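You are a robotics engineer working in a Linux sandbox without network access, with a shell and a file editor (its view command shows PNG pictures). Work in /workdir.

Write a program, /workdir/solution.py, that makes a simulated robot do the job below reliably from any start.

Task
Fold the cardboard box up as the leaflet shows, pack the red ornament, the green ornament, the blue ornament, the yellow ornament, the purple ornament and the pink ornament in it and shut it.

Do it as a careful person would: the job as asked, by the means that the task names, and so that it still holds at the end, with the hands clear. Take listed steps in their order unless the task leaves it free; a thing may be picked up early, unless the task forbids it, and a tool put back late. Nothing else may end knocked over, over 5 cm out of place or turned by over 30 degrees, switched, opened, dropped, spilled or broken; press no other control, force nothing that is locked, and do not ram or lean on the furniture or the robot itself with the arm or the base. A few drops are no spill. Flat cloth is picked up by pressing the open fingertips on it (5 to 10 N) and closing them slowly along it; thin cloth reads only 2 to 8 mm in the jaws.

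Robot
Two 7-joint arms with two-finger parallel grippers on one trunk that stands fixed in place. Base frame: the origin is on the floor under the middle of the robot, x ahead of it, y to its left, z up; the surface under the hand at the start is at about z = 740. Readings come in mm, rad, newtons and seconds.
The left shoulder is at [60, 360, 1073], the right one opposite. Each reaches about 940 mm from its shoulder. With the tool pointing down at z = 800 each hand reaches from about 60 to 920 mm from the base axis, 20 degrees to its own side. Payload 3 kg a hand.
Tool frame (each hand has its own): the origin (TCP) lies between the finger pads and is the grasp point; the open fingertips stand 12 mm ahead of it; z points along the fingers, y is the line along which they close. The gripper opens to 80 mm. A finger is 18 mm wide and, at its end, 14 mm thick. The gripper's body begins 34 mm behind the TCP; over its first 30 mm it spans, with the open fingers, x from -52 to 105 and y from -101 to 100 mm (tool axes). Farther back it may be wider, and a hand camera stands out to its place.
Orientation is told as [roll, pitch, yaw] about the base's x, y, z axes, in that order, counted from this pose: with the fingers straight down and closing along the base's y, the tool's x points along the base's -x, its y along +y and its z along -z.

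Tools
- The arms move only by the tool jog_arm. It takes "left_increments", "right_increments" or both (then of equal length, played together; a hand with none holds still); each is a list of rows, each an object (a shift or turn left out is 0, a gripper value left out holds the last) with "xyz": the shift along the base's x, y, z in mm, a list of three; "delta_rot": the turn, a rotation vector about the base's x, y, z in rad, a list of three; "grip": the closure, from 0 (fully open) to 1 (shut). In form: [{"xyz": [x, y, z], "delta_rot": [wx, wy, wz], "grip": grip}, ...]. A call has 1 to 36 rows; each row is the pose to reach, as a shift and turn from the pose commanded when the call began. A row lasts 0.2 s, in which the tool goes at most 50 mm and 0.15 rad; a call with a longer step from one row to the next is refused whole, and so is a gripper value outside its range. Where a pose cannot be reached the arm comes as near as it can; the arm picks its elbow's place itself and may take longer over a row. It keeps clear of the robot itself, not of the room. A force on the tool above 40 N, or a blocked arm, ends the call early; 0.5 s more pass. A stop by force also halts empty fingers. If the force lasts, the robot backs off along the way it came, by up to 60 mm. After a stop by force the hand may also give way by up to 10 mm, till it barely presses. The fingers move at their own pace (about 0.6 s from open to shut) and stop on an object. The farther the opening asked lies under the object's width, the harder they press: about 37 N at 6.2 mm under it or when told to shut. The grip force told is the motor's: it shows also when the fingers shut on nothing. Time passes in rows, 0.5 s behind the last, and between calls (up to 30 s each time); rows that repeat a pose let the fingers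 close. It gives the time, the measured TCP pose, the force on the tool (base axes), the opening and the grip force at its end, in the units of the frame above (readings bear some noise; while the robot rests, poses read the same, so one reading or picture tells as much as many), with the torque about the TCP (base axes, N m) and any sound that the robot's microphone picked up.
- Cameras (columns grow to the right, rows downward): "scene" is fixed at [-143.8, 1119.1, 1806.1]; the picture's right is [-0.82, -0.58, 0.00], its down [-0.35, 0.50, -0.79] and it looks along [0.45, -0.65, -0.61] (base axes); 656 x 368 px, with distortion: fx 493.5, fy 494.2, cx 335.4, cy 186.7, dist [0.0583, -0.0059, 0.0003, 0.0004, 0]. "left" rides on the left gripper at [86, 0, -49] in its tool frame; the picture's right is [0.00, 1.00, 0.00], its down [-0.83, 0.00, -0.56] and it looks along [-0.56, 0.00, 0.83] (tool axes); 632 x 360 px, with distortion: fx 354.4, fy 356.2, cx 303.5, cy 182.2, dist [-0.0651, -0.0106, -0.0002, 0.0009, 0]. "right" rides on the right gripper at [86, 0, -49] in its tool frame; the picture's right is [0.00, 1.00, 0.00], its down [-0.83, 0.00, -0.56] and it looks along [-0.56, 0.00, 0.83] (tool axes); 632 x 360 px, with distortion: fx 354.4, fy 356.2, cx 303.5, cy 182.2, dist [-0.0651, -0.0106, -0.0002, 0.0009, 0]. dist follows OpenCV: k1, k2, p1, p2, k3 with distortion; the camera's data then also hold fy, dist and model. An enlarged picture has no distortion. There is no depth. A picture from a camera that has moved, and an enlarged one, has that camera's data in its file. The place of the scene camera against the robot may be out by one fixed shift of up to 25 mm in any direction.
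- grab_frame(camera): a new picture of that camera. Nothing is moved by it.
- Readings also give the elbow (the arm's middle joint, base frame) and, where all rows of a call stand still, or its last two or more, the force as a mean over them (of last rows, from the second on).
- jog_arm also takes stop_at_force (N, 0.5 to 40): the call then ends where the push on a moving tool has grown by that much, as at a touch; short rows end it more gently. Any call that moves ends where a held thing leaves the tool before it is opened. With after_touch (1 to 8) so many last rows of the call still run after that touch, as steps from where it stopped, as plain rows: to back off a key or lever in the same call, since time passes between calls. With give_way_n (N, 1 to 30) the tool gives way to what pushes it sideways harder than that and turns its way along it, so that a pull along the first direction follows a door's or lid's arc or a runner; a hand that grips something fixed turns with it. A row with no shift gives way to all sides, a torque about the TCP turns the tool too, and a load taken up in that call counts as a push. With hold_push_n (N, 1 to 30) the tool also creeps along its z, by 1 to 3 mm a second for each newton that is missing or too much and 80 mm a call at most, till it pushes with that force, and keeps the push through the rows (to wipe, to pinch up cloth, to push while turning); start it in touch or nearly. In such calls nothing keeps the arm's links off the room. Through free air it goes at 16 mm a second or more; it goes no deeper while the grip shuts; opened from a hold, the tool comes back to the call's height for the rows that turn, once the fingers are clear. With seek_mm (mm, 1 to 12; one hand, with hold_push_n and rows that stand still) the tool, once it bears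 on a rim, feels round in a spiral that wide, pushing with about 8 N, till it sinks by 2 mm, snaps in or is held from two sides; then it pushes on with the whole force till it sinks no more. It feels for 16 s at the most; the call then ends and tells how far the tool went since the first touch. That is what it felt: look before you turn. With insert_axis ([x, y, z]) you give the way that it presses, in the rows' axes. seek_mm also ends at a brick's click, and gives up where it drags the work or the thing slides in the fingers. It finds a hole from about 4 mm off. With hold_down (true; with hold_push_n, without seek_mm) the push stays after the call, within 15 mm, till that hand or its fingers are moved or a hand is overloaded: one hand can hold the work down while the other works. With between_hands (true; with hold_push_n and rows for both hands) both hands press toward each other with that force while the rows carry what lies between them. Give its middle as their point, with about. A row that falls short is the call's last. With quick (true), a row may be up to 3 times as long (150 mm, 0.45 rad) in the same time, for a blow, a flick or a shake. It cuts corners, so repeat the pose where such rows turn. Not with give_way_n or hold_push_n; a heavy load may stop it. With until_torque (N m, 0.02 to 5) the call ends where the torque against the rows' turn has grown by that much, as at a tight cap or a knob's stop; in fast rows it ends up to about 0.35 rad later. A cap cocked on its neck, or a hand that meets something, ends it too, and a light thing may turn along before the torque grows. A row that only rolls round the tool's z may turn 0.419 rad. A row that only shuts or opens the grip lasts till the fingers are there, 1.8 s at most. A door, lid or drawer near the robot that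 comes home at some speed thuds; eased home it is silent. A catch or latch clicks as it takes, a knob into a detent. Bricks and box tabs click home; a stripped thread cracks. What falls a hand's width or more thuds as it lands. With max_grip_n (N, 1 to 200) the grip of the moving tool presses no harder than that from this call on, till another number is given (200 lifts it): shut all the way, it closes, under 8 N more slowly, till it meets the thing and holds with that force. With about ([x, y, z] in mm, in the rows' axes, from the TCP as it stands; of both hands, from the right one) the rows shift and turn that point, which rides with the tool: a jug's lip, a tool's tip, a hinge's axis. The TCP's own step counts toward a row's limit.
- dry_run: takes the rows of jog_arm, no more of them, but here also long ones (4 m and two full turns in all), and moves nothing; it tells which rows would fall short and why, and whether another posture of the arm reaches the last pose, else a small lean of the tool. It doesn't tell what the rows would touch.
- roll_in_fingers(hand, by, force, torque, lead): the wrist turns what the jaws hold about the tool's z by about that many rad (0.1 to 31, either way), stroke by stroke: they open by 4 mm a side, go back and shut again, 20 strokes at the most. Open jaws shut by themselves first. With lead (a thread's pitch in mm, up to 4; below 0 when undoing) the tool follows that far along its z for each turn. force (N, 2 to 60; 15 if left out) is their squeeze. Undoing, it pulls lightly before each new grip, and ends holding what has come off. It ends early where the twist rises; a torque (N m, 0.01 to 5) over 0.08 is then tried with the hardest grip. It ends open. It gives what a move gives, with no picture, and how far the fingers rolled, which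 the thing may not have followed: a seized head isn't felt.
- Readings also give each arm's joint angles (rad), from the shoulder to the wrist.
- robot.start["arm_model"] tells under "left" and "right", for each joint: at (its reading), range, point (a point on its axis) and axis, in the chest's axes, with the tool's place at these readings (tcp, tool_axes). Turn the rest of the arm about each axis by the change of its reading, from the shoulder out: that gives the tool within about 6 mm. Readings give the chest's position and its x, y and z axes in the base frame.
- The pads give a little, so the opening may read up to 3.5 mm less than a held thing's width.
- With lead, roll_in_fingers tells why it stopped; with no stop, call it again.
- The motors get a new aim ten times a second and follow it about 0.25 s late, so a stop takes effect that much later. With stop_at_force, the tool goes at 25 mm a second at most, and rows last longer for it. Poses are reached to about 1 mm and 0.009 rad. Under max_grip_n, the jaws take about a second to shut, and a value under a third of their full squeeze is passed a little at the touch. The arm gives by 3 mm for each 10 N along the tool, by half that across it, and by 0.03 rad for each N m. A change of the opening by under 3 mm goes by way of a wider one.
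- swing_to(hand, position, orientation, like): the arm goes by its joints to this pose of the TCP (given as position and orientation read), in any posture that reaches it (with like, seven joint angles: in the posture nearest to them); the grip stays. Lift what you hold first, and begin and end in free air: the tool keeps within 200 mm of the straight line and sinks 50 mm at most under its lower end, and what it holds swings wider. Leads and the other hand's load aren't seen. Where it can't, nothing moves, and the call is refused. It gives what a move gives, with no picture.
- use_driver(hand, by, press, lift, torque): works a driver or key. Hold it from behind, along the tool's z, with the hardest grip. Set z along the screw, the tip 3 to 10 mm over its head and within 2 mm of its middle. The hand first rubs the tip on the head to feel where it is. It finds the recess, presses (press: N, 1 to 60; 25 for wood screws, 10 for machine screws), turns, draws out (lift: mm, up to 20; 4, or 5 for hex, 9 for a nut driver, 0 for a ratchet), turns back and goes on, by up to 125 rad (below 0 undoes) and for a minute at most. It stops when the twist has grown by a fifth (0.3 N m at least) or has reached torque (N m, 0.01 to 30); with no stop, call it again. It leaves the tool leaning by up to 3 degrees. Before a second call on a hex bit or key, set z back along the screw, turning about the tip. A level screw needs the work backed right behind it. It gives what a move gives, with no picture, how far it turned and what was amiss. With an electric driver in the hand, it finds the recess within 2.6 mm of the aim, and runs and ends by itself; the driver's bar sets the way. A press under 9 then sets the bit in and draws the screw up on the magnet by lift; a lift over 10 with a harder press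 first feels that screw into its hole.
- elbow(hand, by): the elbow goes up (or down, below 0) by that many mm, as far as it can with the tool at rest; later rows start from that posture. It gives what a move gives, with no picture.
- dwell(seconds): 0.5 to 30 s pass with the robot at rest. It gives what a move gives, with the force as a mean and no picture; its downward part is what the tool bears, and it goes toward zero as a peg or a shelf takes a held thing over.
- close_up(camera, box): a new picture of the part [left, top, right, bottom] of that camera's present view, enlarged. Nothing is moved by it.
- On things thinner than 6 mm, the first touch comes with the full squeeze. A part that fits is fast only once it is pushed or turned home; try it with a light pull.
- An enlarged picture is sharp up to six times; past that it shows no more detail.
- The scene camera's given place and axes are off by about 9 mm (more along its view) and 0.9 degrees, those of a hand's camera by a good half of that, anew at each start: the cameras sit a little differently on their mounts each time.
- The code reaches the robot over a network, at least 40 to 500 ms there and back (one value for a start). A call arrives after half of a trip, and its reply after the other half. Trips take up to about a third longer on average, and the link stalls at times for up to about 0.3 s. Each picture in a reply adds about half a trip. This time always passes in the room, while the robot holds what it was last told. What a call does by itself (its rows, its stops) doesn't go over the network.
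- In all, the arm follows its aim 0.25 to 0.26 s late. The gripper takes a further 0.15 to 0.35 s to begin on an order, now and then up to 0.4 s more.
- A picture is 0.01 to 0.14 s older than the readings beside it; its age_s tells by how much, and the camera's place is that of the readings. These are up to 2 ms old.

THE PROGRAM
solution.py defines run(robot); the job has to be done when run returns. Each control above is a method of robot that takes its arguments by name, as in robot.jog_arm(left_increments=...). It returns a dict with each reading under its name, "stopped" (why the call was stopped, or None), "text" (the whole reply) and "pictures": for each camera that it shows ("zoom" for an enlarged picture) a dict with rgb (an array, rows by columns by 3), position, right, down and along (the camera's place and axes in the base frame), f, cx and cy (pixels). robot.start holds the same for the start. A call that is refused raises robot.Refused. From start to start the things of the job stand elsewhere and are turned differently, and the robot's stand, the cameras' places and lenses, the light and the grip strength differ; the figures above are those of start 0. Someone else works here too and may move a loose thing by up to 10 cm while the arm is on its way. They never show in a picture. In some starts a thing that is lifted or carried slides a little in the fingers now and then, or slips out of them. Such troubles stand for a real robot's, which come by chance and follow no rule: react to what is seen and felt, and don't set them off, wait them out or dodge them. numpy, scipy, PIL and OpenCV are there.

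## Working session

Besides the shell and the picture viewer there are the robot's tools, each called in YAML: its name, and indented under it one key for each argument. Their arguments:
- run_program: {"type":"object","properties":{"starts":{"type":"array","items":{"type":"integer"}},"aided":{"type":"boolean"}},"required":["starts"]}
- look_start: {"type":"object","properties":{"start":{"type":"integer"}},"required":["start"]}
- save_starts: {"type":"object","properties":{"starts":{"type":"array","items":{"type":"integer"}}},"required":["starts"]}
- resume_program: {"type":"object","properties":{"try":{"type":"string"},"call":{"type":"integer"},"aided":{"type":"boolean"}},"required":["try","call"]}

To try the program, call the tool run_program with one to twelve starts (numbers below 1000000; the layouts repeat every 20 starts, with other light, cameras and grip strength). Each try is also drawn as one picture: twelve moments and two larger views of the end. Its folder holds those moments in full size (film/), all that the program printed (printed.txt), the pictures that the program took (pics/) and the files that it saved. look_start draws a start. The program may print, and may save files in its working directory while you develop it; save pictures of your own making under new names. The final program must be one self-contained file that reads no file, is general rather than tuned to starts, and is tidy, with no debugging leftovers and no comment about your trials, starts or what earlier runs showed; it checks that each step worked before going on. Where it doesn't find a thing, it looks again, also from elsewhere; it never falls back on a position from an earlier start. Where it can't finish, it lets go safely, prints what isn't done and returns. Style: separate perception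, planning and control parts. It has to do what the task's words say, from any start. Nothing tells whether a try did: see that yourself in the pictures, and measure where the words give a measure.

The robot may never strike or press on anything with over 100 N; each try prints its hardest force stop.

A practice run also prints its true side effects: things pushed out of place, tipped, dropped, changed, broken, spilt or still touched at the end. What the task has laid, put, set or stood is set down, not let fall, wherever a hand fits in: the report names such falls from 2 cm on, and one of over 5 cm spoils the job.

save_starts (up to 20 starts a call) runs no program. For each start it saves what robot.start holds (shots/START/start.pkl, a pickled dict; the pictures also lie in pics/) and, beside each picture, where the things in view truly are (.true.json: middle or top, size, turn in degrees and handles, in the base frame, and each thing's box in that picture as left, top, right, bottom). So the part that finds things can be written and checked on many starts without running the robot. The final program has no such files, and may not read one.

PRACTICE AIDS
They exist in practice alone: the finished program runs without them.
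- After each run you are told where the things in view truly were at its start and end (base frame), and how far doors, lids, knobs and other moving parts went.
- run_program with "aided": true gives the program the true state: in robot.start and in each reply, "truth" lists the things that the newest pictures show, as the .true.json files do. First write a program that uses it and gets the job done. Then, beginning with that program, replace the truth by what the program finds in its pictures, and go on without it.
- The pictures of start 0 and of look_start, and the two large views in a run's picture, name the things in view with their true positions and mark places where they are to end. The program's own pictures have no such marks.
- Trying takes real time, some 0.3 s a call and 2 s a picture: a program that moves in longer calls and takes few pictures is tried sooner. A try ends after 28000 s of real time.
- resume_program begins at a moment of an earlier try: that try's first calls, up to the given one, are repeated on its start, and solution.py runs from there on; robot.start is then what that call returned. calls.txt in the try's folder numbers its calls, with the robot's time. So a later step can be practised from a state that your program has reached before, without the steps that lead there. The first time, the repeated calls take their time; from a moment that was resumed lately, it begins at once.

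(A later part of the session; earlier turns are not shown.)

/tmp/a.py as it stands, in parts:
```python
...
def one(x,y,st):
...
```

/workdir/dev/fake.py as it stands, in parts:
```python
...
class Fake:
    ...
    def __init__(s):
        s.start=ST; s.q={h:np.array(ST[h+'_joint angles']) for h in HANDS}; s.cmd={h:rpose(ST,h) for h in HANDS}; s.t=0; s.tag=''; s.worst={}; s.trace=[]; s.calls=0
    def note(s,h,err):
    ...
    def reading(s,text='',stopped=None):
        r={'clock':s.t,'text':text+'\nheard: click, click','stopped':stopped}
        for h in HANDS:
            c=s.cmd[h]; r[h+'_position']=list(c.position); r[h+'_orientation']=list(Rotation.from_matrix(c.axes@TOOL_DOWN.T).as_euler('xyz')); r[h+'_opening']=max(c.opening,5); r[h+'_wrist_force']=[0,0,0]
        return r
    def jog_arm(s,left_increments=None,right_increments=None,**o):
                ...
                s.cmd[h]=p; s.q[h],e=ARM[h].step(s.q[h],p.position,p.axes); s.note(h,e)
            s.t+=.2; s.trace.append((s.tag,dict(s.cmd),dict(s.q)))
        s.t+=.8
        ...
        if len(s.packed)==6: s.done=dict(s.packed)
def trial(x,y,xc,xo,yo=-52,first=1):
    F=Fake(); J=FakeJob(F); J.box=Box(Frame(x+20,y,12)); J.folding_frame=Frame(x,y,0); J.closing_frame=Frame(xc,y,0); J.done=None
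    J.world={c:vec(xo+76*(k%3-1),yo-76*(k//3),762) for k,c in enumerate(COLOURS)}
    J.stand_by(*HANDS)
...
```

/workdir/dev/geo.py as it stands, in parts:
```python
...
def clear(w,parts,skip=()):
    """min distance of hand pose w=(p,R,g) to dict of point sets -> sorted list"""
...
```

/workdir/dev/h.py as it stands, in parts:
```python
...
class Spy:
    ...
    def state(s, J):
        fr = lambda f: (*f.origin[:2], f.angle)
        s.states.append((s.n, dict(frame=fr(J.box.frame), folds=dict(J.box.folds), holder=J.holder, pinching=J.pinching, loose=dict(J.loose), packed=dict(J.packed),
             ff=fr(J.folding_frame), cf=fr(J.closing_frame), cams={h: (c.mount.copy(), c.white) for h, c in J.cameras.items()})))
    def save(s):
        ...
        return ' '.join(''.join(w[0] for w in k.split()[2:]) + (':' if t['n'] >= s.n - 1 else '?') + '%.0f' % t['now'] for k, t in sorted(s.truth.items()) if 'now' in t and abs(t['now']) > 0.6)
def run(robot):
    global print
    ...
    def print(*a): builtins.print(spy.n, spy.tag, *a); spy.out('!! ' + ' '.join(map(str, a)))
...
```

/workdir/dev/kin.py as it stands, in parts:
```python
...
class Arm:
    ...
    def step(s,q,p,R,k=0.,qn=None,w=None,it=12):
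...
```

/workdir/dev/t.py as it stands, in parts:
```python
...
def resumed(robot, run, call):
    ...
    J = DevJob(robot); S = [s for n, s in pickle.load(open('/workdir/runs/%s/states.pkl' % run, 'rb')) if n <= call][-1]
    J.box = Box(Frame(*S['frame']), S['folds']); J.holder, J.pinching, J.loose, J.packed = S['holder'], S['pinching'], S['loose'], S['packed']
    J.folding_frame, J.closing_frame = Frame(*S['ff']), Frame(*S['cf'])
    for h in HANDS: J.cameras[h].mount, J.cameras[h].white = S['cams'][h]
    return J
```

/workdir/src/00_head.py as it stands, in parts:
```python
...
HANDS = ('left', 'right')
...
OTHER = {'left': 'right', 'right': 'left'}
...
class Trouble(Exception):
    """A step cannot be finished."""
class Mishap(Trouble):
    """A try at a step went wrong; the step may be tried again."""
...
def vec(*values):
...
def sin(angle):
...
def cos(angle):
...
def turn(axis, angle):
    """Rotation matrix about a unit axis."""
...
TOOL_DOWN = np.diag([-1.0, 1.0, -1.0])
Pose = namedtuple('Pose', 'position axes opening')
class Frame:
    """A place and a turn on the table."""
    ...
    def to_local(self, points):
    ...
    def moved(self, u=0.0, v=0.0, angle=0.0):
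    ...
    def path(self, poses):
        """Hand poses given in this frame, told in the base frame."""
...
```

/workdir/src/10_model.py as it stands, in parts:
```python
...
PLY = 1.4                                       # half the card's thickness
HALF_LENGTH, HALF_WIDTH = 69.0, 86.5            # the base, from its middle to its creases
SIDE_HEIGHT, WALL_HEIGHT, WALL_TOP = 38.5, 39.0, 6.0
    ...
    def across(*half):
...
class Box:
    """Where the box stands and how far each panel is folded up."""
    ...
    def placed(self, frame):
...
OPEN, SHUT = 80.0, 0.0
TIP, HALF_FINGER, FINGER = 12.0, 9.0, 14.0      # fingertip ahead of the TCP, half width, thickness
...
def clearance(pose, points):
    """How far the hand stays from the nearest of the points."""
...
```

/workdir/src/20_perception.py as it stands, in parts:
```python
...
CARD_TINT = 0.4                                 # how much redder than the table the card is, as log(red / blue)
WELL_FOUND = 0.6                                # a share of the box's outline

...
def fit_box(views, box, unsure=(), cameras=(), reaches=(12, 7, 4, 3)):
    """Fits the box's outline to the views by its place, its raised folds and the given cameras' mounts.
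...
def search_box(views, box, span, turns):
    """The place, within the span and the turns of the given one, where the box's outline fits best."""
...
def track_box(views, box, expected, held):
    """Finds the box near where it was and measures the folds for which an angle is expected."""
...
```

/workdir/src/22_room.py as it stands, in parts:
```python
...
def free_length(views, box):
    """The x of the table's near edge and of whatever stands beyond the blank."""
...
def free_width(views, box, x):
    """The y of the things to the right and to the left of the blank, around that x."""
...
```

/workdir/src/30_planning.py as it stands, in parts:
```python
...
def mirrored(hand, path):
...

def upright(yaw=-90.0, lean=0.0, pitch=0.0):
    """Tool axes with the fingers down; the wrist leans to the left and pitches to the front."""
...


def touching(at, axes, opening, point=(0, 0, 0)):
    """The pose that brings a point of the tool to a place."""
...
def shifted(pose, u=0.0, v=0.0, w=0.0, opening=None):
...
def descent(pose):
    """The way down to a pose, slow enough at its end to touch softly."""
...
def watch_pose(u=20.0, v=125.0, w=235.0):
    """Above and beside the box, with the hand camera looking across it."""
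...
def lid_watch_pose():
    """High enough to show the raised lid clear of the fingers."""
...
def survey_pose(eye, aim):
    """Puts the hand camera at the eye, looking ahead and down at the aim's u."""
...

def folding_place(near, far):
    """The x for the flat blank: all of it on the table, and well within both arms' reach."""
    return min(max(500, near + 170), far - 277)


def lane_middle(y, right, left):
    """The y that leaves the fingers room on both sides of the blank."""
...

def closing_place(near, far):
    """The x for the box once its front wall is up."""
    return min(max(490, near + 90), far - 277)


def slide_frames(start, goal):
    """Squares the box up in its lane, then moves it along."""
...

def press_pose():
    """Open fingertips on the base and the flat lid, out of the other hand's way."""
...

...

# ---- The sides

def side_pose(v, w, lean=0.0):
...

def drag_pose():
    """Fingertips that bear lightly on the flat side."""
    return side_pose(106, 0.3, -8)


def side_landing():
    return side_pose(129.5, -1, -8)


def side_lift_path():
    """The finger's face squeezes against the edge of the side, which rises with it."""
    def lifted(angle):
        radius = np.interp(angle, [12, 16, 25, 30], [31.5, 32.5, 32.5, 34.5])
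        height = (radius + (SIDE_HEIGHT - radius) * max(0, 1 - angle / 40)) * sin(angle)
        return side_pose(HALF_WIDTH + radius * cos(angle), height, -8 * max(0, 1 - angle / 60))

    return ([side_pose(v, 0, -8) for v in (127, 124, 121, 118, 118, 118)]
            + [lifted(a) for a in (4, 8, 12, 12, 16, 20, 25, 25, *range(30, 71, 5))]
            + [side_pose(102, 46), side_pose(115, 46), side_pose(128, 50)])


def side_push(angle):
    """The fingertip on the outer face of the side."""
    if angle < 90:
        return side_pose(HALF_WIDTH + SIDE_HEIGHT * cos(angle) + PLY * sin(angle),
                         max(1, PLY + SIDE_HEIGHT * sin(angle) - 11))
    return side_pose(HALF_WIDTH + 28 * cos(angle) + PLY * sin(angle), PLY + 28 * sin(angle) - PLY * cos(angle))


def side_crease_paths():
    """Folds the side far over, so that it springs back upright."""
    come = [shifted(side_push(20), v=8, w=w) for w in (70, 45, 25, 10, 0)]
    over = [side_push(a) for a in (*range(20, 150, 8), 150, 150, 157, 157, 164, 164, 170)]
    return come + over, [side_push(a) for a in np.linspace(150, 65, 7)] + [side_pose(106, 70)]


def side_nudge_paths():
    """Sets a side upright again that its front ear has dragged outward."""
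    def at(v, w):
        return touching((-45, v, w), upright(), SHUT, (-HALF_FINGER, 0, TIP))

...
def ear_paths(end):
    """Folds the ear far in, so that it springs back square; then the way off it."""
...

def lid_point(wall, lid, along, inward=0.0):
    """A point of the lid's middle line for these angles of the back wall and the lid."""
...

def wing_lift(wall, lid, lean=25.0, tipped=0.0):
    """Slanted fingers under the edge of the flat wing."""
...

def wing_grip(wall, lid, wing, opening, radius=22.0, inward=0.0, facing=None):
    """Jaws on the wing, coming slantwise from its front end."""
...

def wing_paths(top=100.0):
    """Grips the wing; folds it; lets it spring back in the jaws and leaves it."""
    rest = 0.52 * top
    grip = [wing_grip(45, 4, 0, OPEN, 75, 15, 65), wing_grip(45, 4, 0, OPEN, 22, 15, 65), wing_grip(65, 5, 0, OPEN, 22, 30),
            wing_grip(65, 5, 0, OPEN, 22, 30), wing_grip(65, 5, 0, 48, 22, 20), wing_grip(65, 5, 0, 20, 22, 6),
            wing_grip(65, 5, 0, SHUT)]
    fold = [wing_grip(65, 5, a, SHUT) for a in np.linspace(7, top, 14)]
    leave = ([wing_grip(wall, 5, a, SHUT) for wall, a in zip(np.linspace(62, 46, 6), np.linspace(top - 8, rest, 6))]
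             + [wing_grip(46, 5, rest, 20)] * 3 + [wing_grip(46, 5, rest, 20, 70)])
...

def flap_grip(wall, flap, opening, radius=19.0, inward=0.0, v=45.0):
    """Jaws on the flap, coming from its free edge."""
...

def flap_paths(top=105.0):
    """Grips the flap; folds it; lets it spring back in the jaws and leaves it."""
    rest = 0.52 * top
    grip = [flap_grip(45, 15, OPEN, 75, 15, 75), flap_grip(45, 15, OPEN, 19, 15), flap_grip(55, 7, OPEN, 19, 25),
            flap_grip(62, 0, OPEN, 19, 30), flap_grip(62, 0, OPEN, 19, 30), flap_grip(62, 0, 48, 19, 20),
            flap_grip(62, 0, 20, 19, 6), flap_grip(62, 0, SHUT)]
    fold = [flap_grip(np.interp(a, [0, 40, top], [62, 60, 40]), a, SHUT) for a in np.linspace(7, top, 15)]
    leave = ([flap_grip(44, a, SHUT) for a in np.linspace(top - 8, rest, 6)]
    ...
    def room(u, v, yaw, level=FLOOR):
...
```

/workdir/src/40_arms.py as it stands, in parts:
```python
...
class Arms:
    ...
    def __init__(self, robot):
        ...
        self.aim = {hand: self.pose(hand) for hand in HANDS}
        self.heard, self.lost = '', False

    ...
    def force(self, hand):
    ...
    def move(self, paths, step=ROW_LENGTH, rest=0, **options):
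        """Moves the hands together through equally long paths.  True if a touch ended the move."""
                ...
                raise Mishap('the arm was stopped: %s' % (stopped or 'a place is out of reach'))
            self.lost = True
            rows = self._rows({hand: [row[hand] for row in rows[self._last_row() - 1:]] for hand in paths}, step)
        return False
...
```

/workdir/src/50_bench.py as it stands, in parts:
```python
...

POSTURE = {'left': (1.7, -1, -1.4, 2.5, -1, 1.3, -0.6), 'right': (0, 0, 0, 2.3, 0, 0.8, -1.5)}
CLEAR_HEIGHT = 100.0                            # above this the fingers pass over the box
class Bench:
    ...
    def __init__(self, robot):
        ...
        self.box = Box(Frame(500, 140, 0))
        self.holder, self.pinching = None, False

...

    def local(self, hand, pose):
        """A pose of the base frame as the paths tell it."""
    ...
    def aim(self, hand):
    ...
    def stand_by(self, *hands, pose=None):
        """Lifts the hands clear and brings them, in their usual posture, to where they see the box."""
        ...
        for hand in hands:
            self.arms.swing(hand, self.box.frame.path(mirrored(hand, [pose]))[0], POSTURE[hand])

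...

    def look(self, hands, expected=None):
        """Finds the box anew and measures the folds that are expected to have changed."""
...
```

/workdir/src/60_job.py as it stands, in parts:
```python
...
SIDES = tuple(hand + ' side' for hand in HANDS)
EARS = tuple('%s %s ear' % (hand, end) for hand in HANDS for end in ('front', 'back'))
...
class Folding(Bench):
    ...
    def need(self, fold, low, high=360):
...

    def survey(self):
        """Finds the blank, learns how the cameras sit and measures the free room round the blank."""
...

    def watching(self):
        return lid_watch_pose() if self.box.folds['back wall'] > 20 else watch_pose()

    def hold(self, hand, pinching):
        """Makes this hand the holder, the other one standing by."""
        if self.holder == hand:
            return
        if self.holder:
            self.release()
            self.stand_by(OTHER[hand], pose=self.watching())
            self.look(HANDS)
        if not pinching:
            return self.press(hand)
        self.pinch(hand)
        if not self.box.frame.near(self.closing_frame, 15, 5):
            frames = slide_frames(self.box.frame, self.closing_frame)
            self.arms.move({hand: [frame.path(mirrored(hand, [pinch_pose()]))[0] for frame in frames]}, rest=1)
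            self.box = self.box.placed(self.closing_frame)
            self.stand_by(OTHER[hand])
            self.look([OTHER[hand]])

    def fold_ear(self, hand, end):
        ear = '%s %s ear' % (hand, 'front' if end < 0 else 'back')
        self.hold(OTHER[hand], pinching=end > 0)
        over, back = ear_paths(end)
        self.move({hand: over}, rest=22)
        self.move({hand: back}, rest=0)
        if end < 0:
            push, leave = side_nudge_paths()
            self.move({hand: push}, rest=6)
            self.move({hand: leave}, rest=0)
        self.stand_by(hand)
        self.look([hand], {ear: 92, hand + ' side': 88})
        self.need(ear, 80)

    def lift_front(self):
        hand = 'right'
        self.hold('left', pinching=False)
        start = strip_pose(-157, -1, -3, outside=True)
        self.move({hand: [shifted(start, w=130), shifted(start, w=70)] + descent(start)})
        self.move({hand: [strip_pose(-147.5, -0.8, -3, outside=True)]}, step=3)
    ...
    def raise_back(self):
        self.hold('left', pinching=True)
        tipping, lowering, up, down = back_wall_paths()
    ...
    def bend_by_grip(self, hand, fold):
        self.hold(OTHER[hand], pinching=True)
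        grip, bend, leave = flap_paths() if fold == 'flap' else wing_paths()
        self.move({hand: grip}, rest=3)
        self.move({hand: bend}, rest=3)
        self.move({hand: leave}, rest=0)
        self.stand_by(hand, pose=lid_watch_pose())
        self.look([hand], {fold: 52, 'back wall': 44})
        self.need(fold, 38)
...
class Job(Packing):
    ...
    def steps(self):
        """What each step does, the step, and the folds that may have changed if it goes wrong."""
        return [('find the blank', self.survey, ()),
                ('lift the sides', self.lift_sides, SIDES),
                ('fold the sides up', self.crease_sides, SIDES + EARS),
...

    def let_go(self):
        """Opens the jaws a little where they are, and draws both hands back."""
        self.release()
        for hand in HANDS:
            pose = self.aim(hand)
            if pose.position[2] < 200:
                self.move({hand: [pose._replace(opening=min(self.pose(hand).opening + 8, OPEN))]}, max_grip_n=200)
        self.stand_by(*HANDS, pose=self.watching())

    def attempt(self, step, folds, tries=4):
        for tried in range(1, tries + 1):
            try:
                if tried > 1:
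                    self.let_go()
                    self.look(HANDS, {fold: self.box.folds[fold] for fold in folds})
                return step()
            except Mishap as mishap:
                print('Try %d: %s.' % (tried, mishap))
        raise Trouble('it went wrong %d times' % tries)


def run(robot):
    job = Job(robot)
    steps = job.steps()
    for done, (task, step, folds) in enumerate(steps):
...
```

```bash
cd /workdir && python3 - <<'E'
def sub(p, pairs):
    s=open(p).read()
    for a,b in pairs:
        assert s.count(a)==1,(p,a,s.count(a))
        s=s.replace(a,b)
    open(p,'w').write(s)
def between(p,a,b,new):
    s=open(p).read(); i=s.index(a); j=s.index(b,i); open(p,'w').write(s[:i]+new+s[j:])

sub('src/20_perception.py',[("WELL_FOUND = 0.6                                # a share of the box's outline","FOUND, WELL_FOUND = 0.5, 0.6                    # shares of the box's outline")])

P='src/30_planning.py'
sub(P,[('''def upright(yaw''','''def across(path):
    """The right hand's path that puts its fingers where the left hand's would be."""
    return mirrored('right', [pose._replace(axes=pose.axes * (-1, -1, 1)) for pose in path])


def upright(yaw'''),
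('''def folding_place(near, far):
    """The x for the flat blank: all of it on the table, and well within both arms' reach."""
    return min(max(500, near + 170), far - 277)
''','''LEFT_REACHES_EAR = 480.0                        # nearer than this x, the left arm would fold up too far


def working_x(near, far, box):
    """Where the box has room on the table as far as it is folded, and is well within both arms' reach."""
    front = 90 if box.folds['inner wall'] > 45 else 170
    back = 277 if box.folds['back wall'] < 30 else 232
    return min(max(495, near + front), far - back)
'''),
('''def closing_place(near, far):
    """The x for the box once its front wall is up."""
    return min(max(490, near + 90), far - 277)


''',''),
])
between(P,'def press_pose():','# ---- The sides','''# Open fingertips that press the card down, out of the other hand's way; jaws across the double front wall.
GRASPS = {'base': Pose(vec(88, 58, 16), upright(lean=8), OPEN), 'lid': Pose(vec(215, 0, 16), upright(0), OPEN),
          'corner': Pose(vec(-66, 58, 27), upright(), SHUT), 'wall': Pose(vec(-66, 15, 27), upright(), SHUT)}


def tipped(pose, angle):
    """The pose that goes along when the box is tipped up about its front edge."""
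    tip, edge = turn(V, -angle), vec(-70, 0, 0)
    return Pose(edge + tip @ (pose.position - edge), tip @ pose.axes, pose.opening)


''')
between(P,'def drag_pose():','def side_nudge_paths','''def drag_pose():
    """Fingertips that bear lightly on the flat side."""
    return side_pose(106, 0.4, -8)


def side_landing():
    return side_pose(129.5, -1, -8)


def side_lift_path():
    """The finger's face squeezes against the edge of the side, which rises with it."""
    def lifted(angle):
        radius = np.interp(angle, [12, 16, 25, 30, 45], [31.5, 32.5, 32.5, 34.5, 35.5])
        height = (radius + (SIDE_HEIGHT - radius) * max(0, 1 - angle / 60)) * sin(angle)
        return side_pose(HALF_WIDTH + radius * cos(angle), height, -8 * max(0, 1 - angle / 60))

    return ([side_pose(v, 0, -8) for v in (*np.linspace(128, 118, 9), 118, 118)]
            + [lifted(a) for a in (4, 8, 12, 12, 16, 20, 25, 25, *range(28, 65, 4))]
            + [side_pose(107, 44), side_pose(117, 44), side_pose(128, 50)])


def side_push(angle):
    """The fingertip on the outer face of the side, 7 mm from its edge."""
    if angle < 90:
        return side_pose(HALF_WIDTH + SIDE_HEIGHT * cos(angle) + PLY * sin(angle), max(1, PLY + SIDE_HEIGHT * sin(angle) - 7))
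    radius = SIDE_HEIGHT - 7
    return side_pose(HALF_WIDTH + radius * cos(angle) + PLY * sin(angle), PLY + radius * sin(angle) - PLY * cos(angle))


def side_raise_path(own, other):
    """Comes down beside a side and folds it over.  If the two sides stand unevenly, the higher one goes first."""
    start = min(own, 85) - 4
    come = [shifted(side_push(start), v=6, w=w) for w in (70, 45, 25, 10, 0)]
    angles = list(np.linspace(start, 88, 10))
    if abs(own - other) > 12:
        angles = angles + [88] * 10 if own > other else [start] * 10 + angles
    return come + [side_push(a) for a in (*angles, *range(96, 129, 8))]


def side_leave_path():
    return [side_push(a) for a in np.linspace(150, 65, 7)] + [side_pose(106, 70)]


''')
between(P,'def wing_lift(','def wing_grip(','''def wing_lift(wall, lid, lean=25.0, tip=0.0):
    """Slanted fingers under the edge of the flat wing, with the box tipped so far."""
    at = tipped(Pose(lid_point(wall, lid, 90, -PLY) + 113 * V, TOOL_DOWN, SHUT), tip).position
    return touching(at, upright(lean=lean), SHUT, (-HALF_FINGER, -FINGER, -TIP))


def back_wall_paths():
    """The holder tips the box, the lifter reaches under the lid; pairs of their paths, then the lifter's own two."""
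    held, under = GRASPS['wall'], wing_lift(0, 0, tip=16)
    tipping = [held, tipped(held, 16)], [shifted(under, v=35, w=30), shifted(under, v=35, w=-14)]
    reach = [shifted(under, v=v, w=-14) for v in (24, 12, 0)] + [shifted(under, w=-7), under, under]
    tips, walls = np.linspace(14, 0, 6), np.linspace(5, 35, 6)
    lowering = ([tipped(held, tip) for tip in [16] * len(reach) + list(tips)],
                reach + [wing_lift(a, min(0.6 * a, 9), tip=tip) for tip, a in zip(tips, walls)])
    up = [wing_lift(a, 9, np.interp(a, [35, 60], [25, 35])) for a in range(42, 91, 7)] + [wing_lift(91, 14, 35)]
    off = shifted(wing_lift(42, 0), v=40)
    down = [wing_lift(*at, 35) for at in ((80, 8), (70, 5), (60, 2), (50, 0), (42, 0))] + [off, shifted(off, w=70)]
    return tipping, lowering, up, down


''')
sub(P,[('''def wing_paths(top=100.0):
    """Grips the wing; folds it; lets it spring back in the jaws and leaves it."""
    rest = 0.52 * top
    grip = [wing_grip(45, 4, 0, OPEN, 75, 15, 65), wing_grip(45, 4, 0, OPEN, 22, 15, 65), wing_grip(65, 5, 0, OPEN, 22, 30),
            wing_grip(65, 5, 0, OPEN, 22, 30), wing_grip(65, 5, 0, 48, 22, 20), wing_grip(65, 5, 0, 20, 22, 6),
            wing_grip(65, 5, 0, SHUT)]
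''','''def wing_paths(wall, lid, top=100.0):
    """Grips the wing; folds it; lets it spring back in the jaws and leaves it."""
    rest = 0.52 * top
    grip = ([wing_grip(wall, lid, 0, OPEN, radius, 10, 65) for radius in (75, 22)]
            + [wing_grip(65, 5, 0, opening, 22, inward) for opening, inward in CLOSING_IN])
'''),
('''leave = ([wing_grip(wall, 5, a, SHUT) for wall, a in zip(np.linspace(62, 46, 6), np.linspace(top - 8, rest, 6))]''',
 '''leave = ([wing_grip(back, 5, a, SHUT) for back, a in zip(np.linspace(62, 46, 6), np.linspace(top - 8, rest, 6))]'''),
('''def flap_paths(top=105.0):
    """Grips the flap; folds it; lets it spring back in the jaws and leaves it."""
    rest = 0.52 * top
    grip = [flap_grip(45, 15, OPEN, 75, 15, 75), flap_grip(45, 15, OPEN, 19, 15), flap_grip(55, 7, OPEN, 19, 25),
            flap_grip(62, 0, OPEN, 19, 30), flap_grip(62, 0, OPEN, 19, 30), flap_grip(62, 0, 48, 19, 20),
            flap_grip(62, 0, 20, 19, 6), flap_grip(62, 0, SHUT)]
''','''def flap_paths(wall, lid, top=105.0):
    """Grips the flap; folds it; lets it spring back in the jaws and leaves it."""
    rest, start = 0.52 * top, wall + lid - 4
    grip = ([flap_grip(start, 60 - start, OPEN, 75, 8, 75), flap_grip(start, 60 - start, OPEN, 19, 8),
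             flap_grip(55, 7, OPEN, 19, 25)] + [flap_grip(62, 0, opening, 19, inward) for opening, inward in CLOSING_IN])
'''),
('''def lid_point(wall''','''# The opening and the jaws' shift as they shut on a panel that leans on the outer one.
CLOSING_IN = ((OPEN, 30), (OPEN, 30), (48, 20), (20, 6), (SHUT, 0))


def lid_point(wall'''),
])

A='src/40_arms.py'
sub(A,[("self.heard, self.lost = '', False","self.heard = ''"),("            self.lost = True\n","")])

B='src/50_bench.py'
sub(B,[("POSTURE = {'left': (1.7, -1, -1.4, 2.5, -1, 1.3, -0.6), 'right': (0, 0, 0, 2.3, 0, 0.8, -1.5)}",
"ELBOW_UP, ELBOW_OUT = (0, 0, 0, 2.3, 0, 0.8, -1.5), (1.7, -1, -1.4, 2.5, -1, 1.3, -0.6)\nPOSTURE = {'left': ELBOW_OUT, 'right': ELBOW_UP}"),
("self.holder, self.pinching = None, False","self.holder, self.grasp = None, None\n        self.room = None                        # the x of the table's near and far end, and the y of the free lane"),
('''    def local(self, hand, pose):''','''    def slide(self, poses, goal, **options):
        """Moves hands that keep their places on the box, so that it goes to the goal."""
        frames = slide_frames(self.box.frame, goal)
        self.arms.move({hand: [frame.path(mirrored(hand, [pose]))[0] for frame in frames] for hand, pose in poses.items()},
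                       rest=1, **options)

    def swing(self, hand, pose, posture):
        self.arms.swing(hand, self.box.frame.path(mirrored(hand, [pose]))[0], posture)

    def local(self, hand, pose):'''),
("            self.arms.swing(hand, self.box.frame.path(mirrored(hand, [pose]))[0], POSTURE[hand])","            self.swing(hand, pose, POSTURE[hand])"),
])
s=open(B).read(); s=s[:s.index('    def look(self')]+'''    def watching(self):
        return lid_watch_pose() if self.box.folds['back wall'] > 20 else watch_pose()

    def look(self, hands, expected=None):
        """Finds the box anew, if need be from higher up, and measures the folds that are expected to have changed."""
        for next_try in (watch_pose(0, 125, 380), None):
            box, found = track_box([self.view(hand) for hand in hands], self.box, expected or {}, bool(self.holder))
            if found > FOUND:
                self.box = box
                return
            if next_try:
                self.stand_by(*hands, pose=next_try)
        raise Mishap('the box is not in sight')

    def check_place(self, hands):
        """Makes sure that the box is still where it was, and returns where it is seen now."""
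        box, found = fit_box([self.view(hand) for hand in hands], self.box)
        if found < FOUND or not box.frame.near(self.box.frame, 5, 2):
            raise Mishap('the box is not where it was')
        return box

    def hover(self, paths):
        """Brings the hands over the box and checks its place before they go down."""
        self.move(paths)
        self.check_place(HANDS)

    # ---- Holding

    def working_frame(self):
        near, far, y = self.room
        return Frame(working_x(near, far, self.box), y, 0)

    def hold(self, hand, grasp):
        """Holds the box with that hand in that grasp, the other hand standing by."""
        if (self.holder, self.grasp) == (hand, grasp):
            return
        if self.holder:
            last = self.holder
            self.release()
            self.stand_by(last, pose=self.watching())
            self.look(HANDS)
        if GRASPS[grasp].opening == OPEN:
            self.press(hand, grasp)
        else:
            self.pinch(hand, grasp)

    def press(self, hand, grasp):
        """Holds the blank down."""
        pose = GRASPS[grasp]
        if grasp == 'lid':                      # the other arm has to reach in under this one
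            self.swing(hand, watch_pose(120), ELBOW_UP)
        self.hover({hand: [shifted(pose, w=60)]})
        self.move({hand: [shifted(pose, w=w) for w in (35, 20, 10, 6)]}, rest=0)
        if not self.move({hand: [shifted(pose, w=-6)]}, step=1.5, rest=0, stop_at_force=4):
            raise Mishap('the holding hand did not meet the card')
        self.holder, self.grasp = hand, grasp
        self.move({hand: [self.aim(hand)]}, rest=4, hold_push_n=24, hold_down=True, insert_axis=[0, 0, -1])

    def pinch(self, hand, grasp):
        """Takes the box by its double front wall and slides it to where there is most room."""
        pose, goal = GRASPS[grasp], self.working_frame()
        self.hover({hand: [shifted(pose, w=68, opening=30)]})
        self.move({hand: [shifted(pose, w=23, opening=30)]}, rest=0)
        self.move({hand: [shifted(pose, opening=30)]}, step=12)
        self.holder, self.grasp = hand, grasp
        self.move({hand: [pose]})
        if not 4 < self.pose(hand).opening < 13:
            raise Mishap('the fingers missed the front wall')
        if not self.box.frame.near(goal, 15, 5):
            self.slide({hand: pose}, goal)
            self.box = self.box.placed(goal)
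            self.stand_by(OTHER[hand], pose=self.watching())
            self.look([OTHER[hand]])

    def release(self):
        """The holding hand lets go and rises clear."""
        hand, self.holder = self.holder, None
        if hand:
            pose = self.aim(hand)
            if GRASPS[self.grasp].opening == SHUT:
                pose = pose._replace(opening=30)
                self.move({hand: [pose]})
            self.move({hand: [shifted(pose, w=75)]}, rest=0)
'''
open(B,'w').write(s)

J='src/60_job.py'
between(J,'    def survey(self):','    def lift_front(self):','''    def find_blank(self):
        """Finds the blank roughly from high up.  Returns it and the view."""
        for x, y in ((215, 140), (300, 40), (300, 240)):
            self.arms.move({'left': Frame(x, y, 0).path([survey_pose((0, 0, 460), 310)])}, rest=1)
            view = self.view('left')
            box = search_box([view], Box(Frame(500, y, 0)), 240, 44)
            box, found = fit_box([view], box, cameras=[self.cameras['left']], reaches=(14, 10, 7, 4))
            if found > WELL_FOUND:
                return box, view
        raise Mishap('the blank is not in sight')

    def survey(self):
        """Finds the blank, learns how the cameras sit and measures the free room round the blank."""
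        box, *views = self.find_blank()
        for pose in (survey_pose((-110, 165, 400), 50), watch_pose()):
            self.move({hand: [pose] for hand in HANDS}, frame=Frame(*box.frame.origin[:2], 0))
            views += [self.view(hand) for hand in HANDS]
        self.box, found = fit_box(views, box, cameras=list(self.cameras.values()))
        if found < WELL_FOUND or min(fit_box([view], self.box)[1] for view in views) < FOUND:
            raise Mishap('the blank is not where it was')
        near, far = free_length(views, self.box)
        right, left = free_width(views[1:3], self.box, working_x(near, far, self.box))
        self.room = near, far, lane_middle(self.box.frame.origin[1], right, left)

    def square_up(self):
        """Slides the flat blank to where both hands have room round it."""
        start, goal = self.box.frame, self.working_frame()
        if start.near(goal, 7, 4):
            return
        self.hover({hand: [shifted(drag_pose(), w=90)] for hand in HANDS})
        self.move({hand: descent(drag_pose()) for hand in HANDS})
        beyond = goal.moved(angle=0.3 * (goal.angle - start.angle))         # the card lags in a turn
        self.slide(dict.fromkeys(HANDS, drag_pose()), beyond, step=3)
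        self.box = self.box.placed(goal)
        self.stand_by(*HANDS)
        self.look(HANDS)
        if not self.box.frame.near(goal, 7, 4):
            raise Mishap('the blank did not come along')

    def lift_sides(self):
        """Bends the sides up far enough for a fingertip to get under their edges."""
        lowest, highest = sorted(self.box.folds[side] for side in SIDES)
        if lowest >= 11:
            return
        if highest < 5:
            self.square_up()
        self.hover({hand: [shifted(side_landing(), w=90)] for hand in HANDS})
        self.move({hand: descent(side_landing()) for hand in HANDS})
        self.move({hand: side_lift_path() for hand in HANDS})
        self.stand_by(*HANDS)
        self.look(HANDS, dict.fromkeys(SIDES, 28))
        for side in SIDES:
            self.need(side, 11)

    def crease_sides(self):
        """Folds the sides far over, with a firm but limited push, so that they spring back upright."""
        angles = {hand: self.box.folds[hand + ' side'] for hand in HANDS}
        paths = {hand: side_raise_path(angles[hand], angles[OTHER[hand]]) for hand in HANDS}
        self.hover({hand: path[:1] for hand, path in paths.items()})
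        self.move(paths)
        angles, held = dict.fromkeys(HANDS, 128.0), 0
        for _ in range(14):
            for hand in HANDS:
                angles[hand] = min(angles[hand] + np.clip((32 - np.linalg.norm(self.force(hand))) / 2, -2, 8), 167)
            self.move({hand: [side_push(angles[hand])] for hand in HANDS}, step=1.5, rest=3)
            held += min(angles.values()) > 164
            if held == 3:
                break
        self.move({hand: side_leave_path() for hand in HANDS}, rest=0)
        self.stand_by(*HANDS)
        self.look(HANDS, {**dict.fromkeys(SIDES, 88), **dict.fromkeys(EARS, -20)})
        for side in SIDES:
            self.need(side, 85)

    def fold_ear(self, side, end):
        """Folds the front (end -1) or back (end 1) ear of that side in."""
        ear = '%s %s ear' % (side, 'front' if end < 0 else 'back')
        hand, grasp, laid_out = side, 'base' if end < 0 else 'corner', list
        if ear == 'left front ear' and self.box.frame.origin[0] < LEFT_REACHES_EAR:
            hand, grasp, laid_out = 'right', 'lid', across
        self.hold(OTHER[hand], grasp)
        over, back = ear_paths(end)
        self.move({hand: laid_out(over)}, rest=22)
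        self.move({hand: laid_out(back)}, rest=0)
        if end < 0:
            push, leave = side_nudge_paths()
            self.move({hand: laid_out(push)}, rest=6)
            self.move({hand: laid_out(leave)}, rest=0)
        self.stand_by(hand)
        self.look([hand], {ear: 92, side + ' side': 88})
        self.need(ear, 80)

''')
s=open(J).read().replace("self.hold('left', pinching=False)","self.hold('left', 'base')").replace("self.hold('left', pinching=True)","self.hold('left', 'wall')"); open(J,'w').write(s)
sub(J,[('''        self.hold(OTHER[hand], pinching=True)
        grip, bend, leave = flap_paths() if fold == 'flap' else wing_paths()
        self.move({hand: grip}, rest=3)
''','''        self.hold(OTHER[hand], 'wall')
        grip, bend, leave = (flap_paths if fold == 'flap' else wing_paths)(self.box.folds['back wall'], self.box.folds['lid'])
        self.move({hand: grip}, rest=3)
        if not 1.2 < self.pose(hand).opening < 6:
            raise Mishap('the fingers missed the %s' % fold)
'''),
("self.look([hand], {fold: 52, 'back wall': 44})","self.look([hand], {fold: 52, 'back wall': 44, 'lid': 1})"),
("('find the blank', self.survey, ()),\n","('find the blank', self.survey, None),\n                ('square the blank up', self.square_up, ()),\n"),
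])
between(J,'    def let_go(self):','def run(robot):','''    def let_go(self):
        """Opens the jaws a little where they are, and draws both hands back."""
        for hand in HANDS:
            pose = self.aim(hand)._replace(opening=min(self.pose(hand).opening + 8, OPEN))
            if hand != self.holder and pose.position[2] < 220:
                with suppress(Mishap):
                    self.move({hand: [pose]}, max_grip_n=200)
                    self.move({hand: [shifted(pose, *-40 * pose.axes[:, 2])]}, rest=0)
        self.release()
        self.stand_by(*HANDS, pose=self.watching())

    def attempt(self, step, folds, tries=5):
        for tried in range(1, tries + 1):
            try:
                if tried > 1 and folds is not None:
                    self.let_go()
                    self.look(HANDS, {fold: self.box.folds[fold] for fold in folds})
                return step()
            except Mishap as mishap:
                print('Try %d: %s.' % (tried, mishap))
        raise Trouble('it went wrong %d times' % tries)


''')
sub('dev/t.py',[("J.holder, J.pinching, J.loose, J.packed = S['holder'], S['pinching'], S['loose'], S['packed']","J.holder, J.grasp, J.loose, J.packed = S['holder'], S.get('grasp'), S['loose'], S['packed']"),
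("    J.folding_frame, J.closing_frame = Frame(*S['ff']), Frame(*S['cf'])\n","    J.room = S['room'] if 'room' in S else (S['ff'][0] - 170, S['ff'][0] + 277, S['ff'][1])\n")])
sub('dev/h.py',[("pinching=J.pinching","grasp=J.grasp"),("ff=fr(J.folding_frame), cf=fr(J.closing_frame)","room=J.room")])
sub('dev/fake.py',[("def trial(x,y,xc,xo,yo=-52,first=1):","def trial(near,far,y,xo,yo=-52,first=1):"),
("J.box=Box(Frame(x+20,y,12)); J.folding_frame=Frame(x,y,0); J.closing_frame=Frame(xc,y,0); J.done=None","J.room=near,far,y; x=J.working_frame().origin[0]; J.box=Box(Frame(x+20,y,12)); J.done=None; F.job=J"),
("r[h+'_opening']=max(c.opening,5)","r[h+'_opening']=max(c.opening,5)"),
("s.trace.append((s.tag,dict(s.cmd),dict(s.q)))","s.trace.append((s.tag,dict(s.cmd),dict(s.q))); s.boxes.append(s.job.box)"),("s.trace=[];","s.trace=[]; s.boxes=[];")])
E
grep -n "across" src/10_model.py | head -3
cat > dev/geo2.py <<'E'
exec(open('/workdir/dev/fake.py').read())
def surf(solids):
    pass
def hand_points(opening):
    P=[]
    def blk(x0,x1,y0,y1,z0,z1,st=9):
        g=np.stack(np.meshgrid(*[np.linspace(a,b,max(2,int((b-a)/st)+1)) for a,b in ((x0,x1),(y0,y1),(z0,z1))]),-1).reshape(-1,3)
        P.append(g[np.any(np.isclose(g,(x0,y0,z0))|np.isclose(g,(x1,y1,z1)),1)])
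    o=opening/2
    blk(-9,9,o,o+14,-34,12); blk(-9,9,-o-14,-o,-34,12); blk(-20,20,-101,101,-45,-34); blk(-31,31,-101,101,-115,-45,14); blk(-52,0,-25,25,-90,-45,14); blk(0,106,-26,26,-90,-34,14); blk(-45,45,-45,45,-300,-105,25)
    return np.concatenate(P)
def report(F,far,lim=30):
    out={}
    def note(k,v,extra):
        if v<out.get(k,(1e9,))[0]: out[k]=(round(float(v),2),extra)
    for (tag,cmd,q),box in zip(F.trace,F.boxes):
        pts={h:hand_points(cmd[h].opening)@cmd[h].axes.T+cmd[h].position for h in HANDS}
        if q['left'][3]>2.8: note((tag,'j4'),-q['left'][3],np.round(cmd['left'].position).astype(int).tolist())
        for h in HANDS:
            p=pts[h]; hh=np.clip(p[:,2]-740,0,260); d=np.maximum((far+.61*hh-p[:,0])*.85,p[:,2]-1000); d[p[:,1]>300]=99
            if d.min()<lim: note((tag,'leaflet '+h),d.min(),np.round(box.frame.to_local(cmd[h].position)).astype(int).tolist())
        if np.linalg.norm(cmd['left'].position-cmd['right'].position)<330:
            d=clearance(cmd['left'],pts['right'])
            if d<lim: note((tag,'hands'),d,[np.round(box.frame.to_local(cmd[h].position)).astype(int).tolist() for h in HANDS])
    for k,v in out.items(): print('   ',k,v)
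E
cat > /tmp/t5.py <<'E'
exec(open('/workdir/dev/geo2.py').read())
for a in ((216,677,147,410),(266,735,160,460)): report(trial(*a),a[1])
E
timeout 500 python3 /tmp/t5.py
```

```text
18:    def across(*half):
25:        'base': Panel(None, U, 0, across((-69.1, 86.5), (69.1, 86.5))),
26:        'front wall': Panel('base', -U, 69.1, across((-109, 86.8), (-69.1, 86.8))),
400.0 147 t 519 calls 220 {}
    ('fold the sides up', 'hands') (21.24, [[0, 65, 22], [0, -65, 22]])
    ('lift the front wall', 'hands') (26.06, [[88, 58, 10], [-144, -12, 72]])
    ('roll the front wall over', 'hands') (12.98, [[88, 58, 85], [-63, -12, 30]])
    ('fold the left back ear in', 'hands') (25.16, [[55, 68, 24], [-66, -58, 27]])
    ('fold the right back ear in', 'j4') (-2.86, [334, 205, 835])
    ('fold the right back ear in', 'hands') (25.2, [[-66, 58, 27], [55, -68, 24]])
    ('raise the back wall', 'j4') (-2.87, [334, 205, 842])
    ('raise the back wall', 'leaflet right') (13.25, [202, -151, 45])
    ('raise the back wall', 'hands') (12.0, [[-66, 15, 27], [55, -85, 300]])
    ('fold the right wing', 'hands') (-11.82, [[-66, 15, 27], [99, -78, 136]])
    ('fold the left wing', 'hands') (1.48, [[99, 78, 136], [-66, -15, 27]])
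    ('fold the left wing', 'j4') (-2.81, [334, 162, 842])
    ('fold the left wing', 'leaflet left') (18.06, [159, 104, 105])
    ('fold the flap', 'hands') (-42.0, [[165, 45, 136], [-66, -15, 27]])
    ('fold the flap', 'leaflet left') (13.53, [188, 45, 140])
    ('pack the ornaments', 'hands') (19.0, [[55, 85, 300], [-66, -15, 102]])
    ('put the wings in', 'leaflet left') (18.35, [211, 75, 140])
    ('put the wings in', 'hands') (22.93, [[-47, 47, 75], [-31, -93, 59]])
    ('put the wings in', 'j4') (-2.83, [398, 204, 865])
458.0 160 t 519 calls 220 {}
    ('fold the sides up', 'hands') (21.24, [[0, 65, 22], [0, -65, 22]])
    ('lift the front wall', 'hands') (26.06, [[88, 58, 10], [-144, -12, 72]])
    ('roll the front wall over', 'hands') (12.98, [[88, 58, 85], [-63, -12, 30]])
    ('fold the left back ear in', 'hands') (25.16, [[55, 68, 24], [-66, -58, 27]])
    ('fold the right back ear in', 'hands') (25.2, [[-66, 58, 27], [55, -68, 24]])
    ('raise the back wall', 'leaflet right') (13.25, [202, -151, 45])
    ('raise the back wall', 'hands') (12.0, [[-66, 15, 27], [55, -85, 300]])
    ('fold the right wing', 'hands') (-11.82, [[-66, 15, 27], [99, -78, 136]])
    ('fold the left wing', 'hands') (1.48, [[99, 78, 136], [-66, -15, 27]])
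    ('fold the left wing', 'leaflet left') (24.86, [159, 104, 105])
    ('fold the flap', 'hands') (-42.0, [[168, 45, 139], [-66, -15, 27]])
    ('fold the flap', 'leaflet left') (20.33, [188, 45, 140])
    ('pack the ornaments', 'hands') (19.0, [[55, 85, 300], [-66, -15, 102]])
    ('put the wings in', 'leaflet left') (25.15, [211, 75, 140])
    ('put the wings in', 'hands') (22.93, [[-47, 47, 75], [-31, -93, 59]])
```

```bash
cd /workdir && sed -i 's/across(/symmetric(/g' src/10_model.py && sed -i "s/self.hold(OTHER\[hand\], 'wall')/self.hold(OTHER[hand], 'corner')/" src/60_job.py && sed -i "s/'wall': Pose(vec(-66, 15, 27)/'wall': Pose(vec(-66, 25, 27)/" src/30_planning.py && cat > /tmp/t5.py <<'E'
exec(open('/workdir/dev/geo2.py').read())
for a in ((216,677,147,410),(416,880,160,610)): report(trial(*a),a[1])
E
timeout 500 python3 /tmp/t5.py; ./mk2 dev/t.py dev/d3.py; cat dev/d3.py
```

```text
400.0 147 t 531 calls 228 {}
    ('fold the sides up', 'hands') (21.24, [[0, 65, 22], [0, -65, 22]])
    ('lift the front wall', 'hands') (26.06, [[88, 58, 10], [-144, -12, 72]])
    ('roll the front wall over', 'hands') (12.98, [[88, 58, 85], [-63, -12, 30]])
    ('fold the left back ear in', 'hands') (25.16, [[55, 68, 24], [-66, -58, 27]])
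    ('fold the right back ear in', 'j4') (-2.86, [334, 205, 835])
    ('fold the right back ear in', 'hands') (25.2, [[-66, 58, 27], [55, -68, 24]])
    ('raise the back wall', 'j4') (-2.87, [334, 205, 842])
    ('raise the back wall', 'leaflet right') (13.25, [202, -151, 45])
    ('raise the back wall', 'hands') (22.0, [[-66, 25, 27], [55, -85, 300]])
    ('fold the right wing', 'hands') (10.82, [[-66, 58, 27], [99, -78, 136]])
    ('fold the right wing', 'j4') (-2.86, [334, 205, 835])
    ('fold the right wing', 'leaflet right') (21.46, [157, -104, 107])
    ('fold the left wing', 'leaflet left') (18.06, [159, 104, 105])
    ('fold the left wing', 'hands') (19.95, [[99, 78, 136], [-66, -58, 27]])
    ('fold the flap', 'leaflet left') (13.53, [188, 45, 140])
    ('fold the flap', 'hands') (1.0, [[169, 45, 140], [-66, -58, 27]])
    ('pack the ornaments', 'hands') (27.5, [[20, 180, 300], [8, 55, 69]])
    ('put the wings in', 'leaflet left') (18.35, [211, 75, 140])
    ('put the wings in', 'hands') (22.93, [[-47, 47, 75], [-31, -93, 59]])
    ('put the wings in', 'j4') (-2.83, [398, 204, 865])
586.0 160 t 528 calls 227 {}
    ('fold the sides up', 'hands') (21.24, [[0, 65, 22], [0, -65, 22]])
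    ('lift the front wall', 'hands') (26.06, [[88, 58, 10], [-144, -12, 72]])
    ('roll the front wall over', 'hands') (12.98, [[88, 58, 85], [-63, -12, 30]])
    ('fold the left back ear in', 'hands') (25.16, [[55, 68, 24], [-66, -58, 27]])
    ('fold the right back ear in', 'hands') (25.2, [[-66, 58, 27], [55, -68, 24]])
    ('raise the back wall', 'hands') (22.0, [[-66, 25, 27], [55, -85, 300]])
    ('fold the right wing', 'hands') (10.82, [[-66, 58, 27], [99, -78, 136]])
    ('fold the left wing', 'hands') (19.95, [[99, 78, 136], [-66, -58, 27]])
    ('fold the flap', 'hands') (1.0, [[168, 45, 139], [-66, -58, 27]])
    ('pack the ornaments', 'hands') (27.5, [[20, 180, 300], [8, 55, 69]])
    ('put the wings in', 'hands') (22.93, [[-47, 47, 75], [-31, -93, 59]])
def main(robot):
    go(DevJob(robot))
```

```bash
cd /workdir && sed -i 's/def flap_grip(wall, flap, opening, radius=19.0, inward=0.0, v=45.0)/def flap_grip(wall, flap, opening, radius=19.0, inward=0.0, v=52.0)/' src/30_planning.py && ./mk2 dev/t.py dev/d3.py
```

```text
(no output)
```

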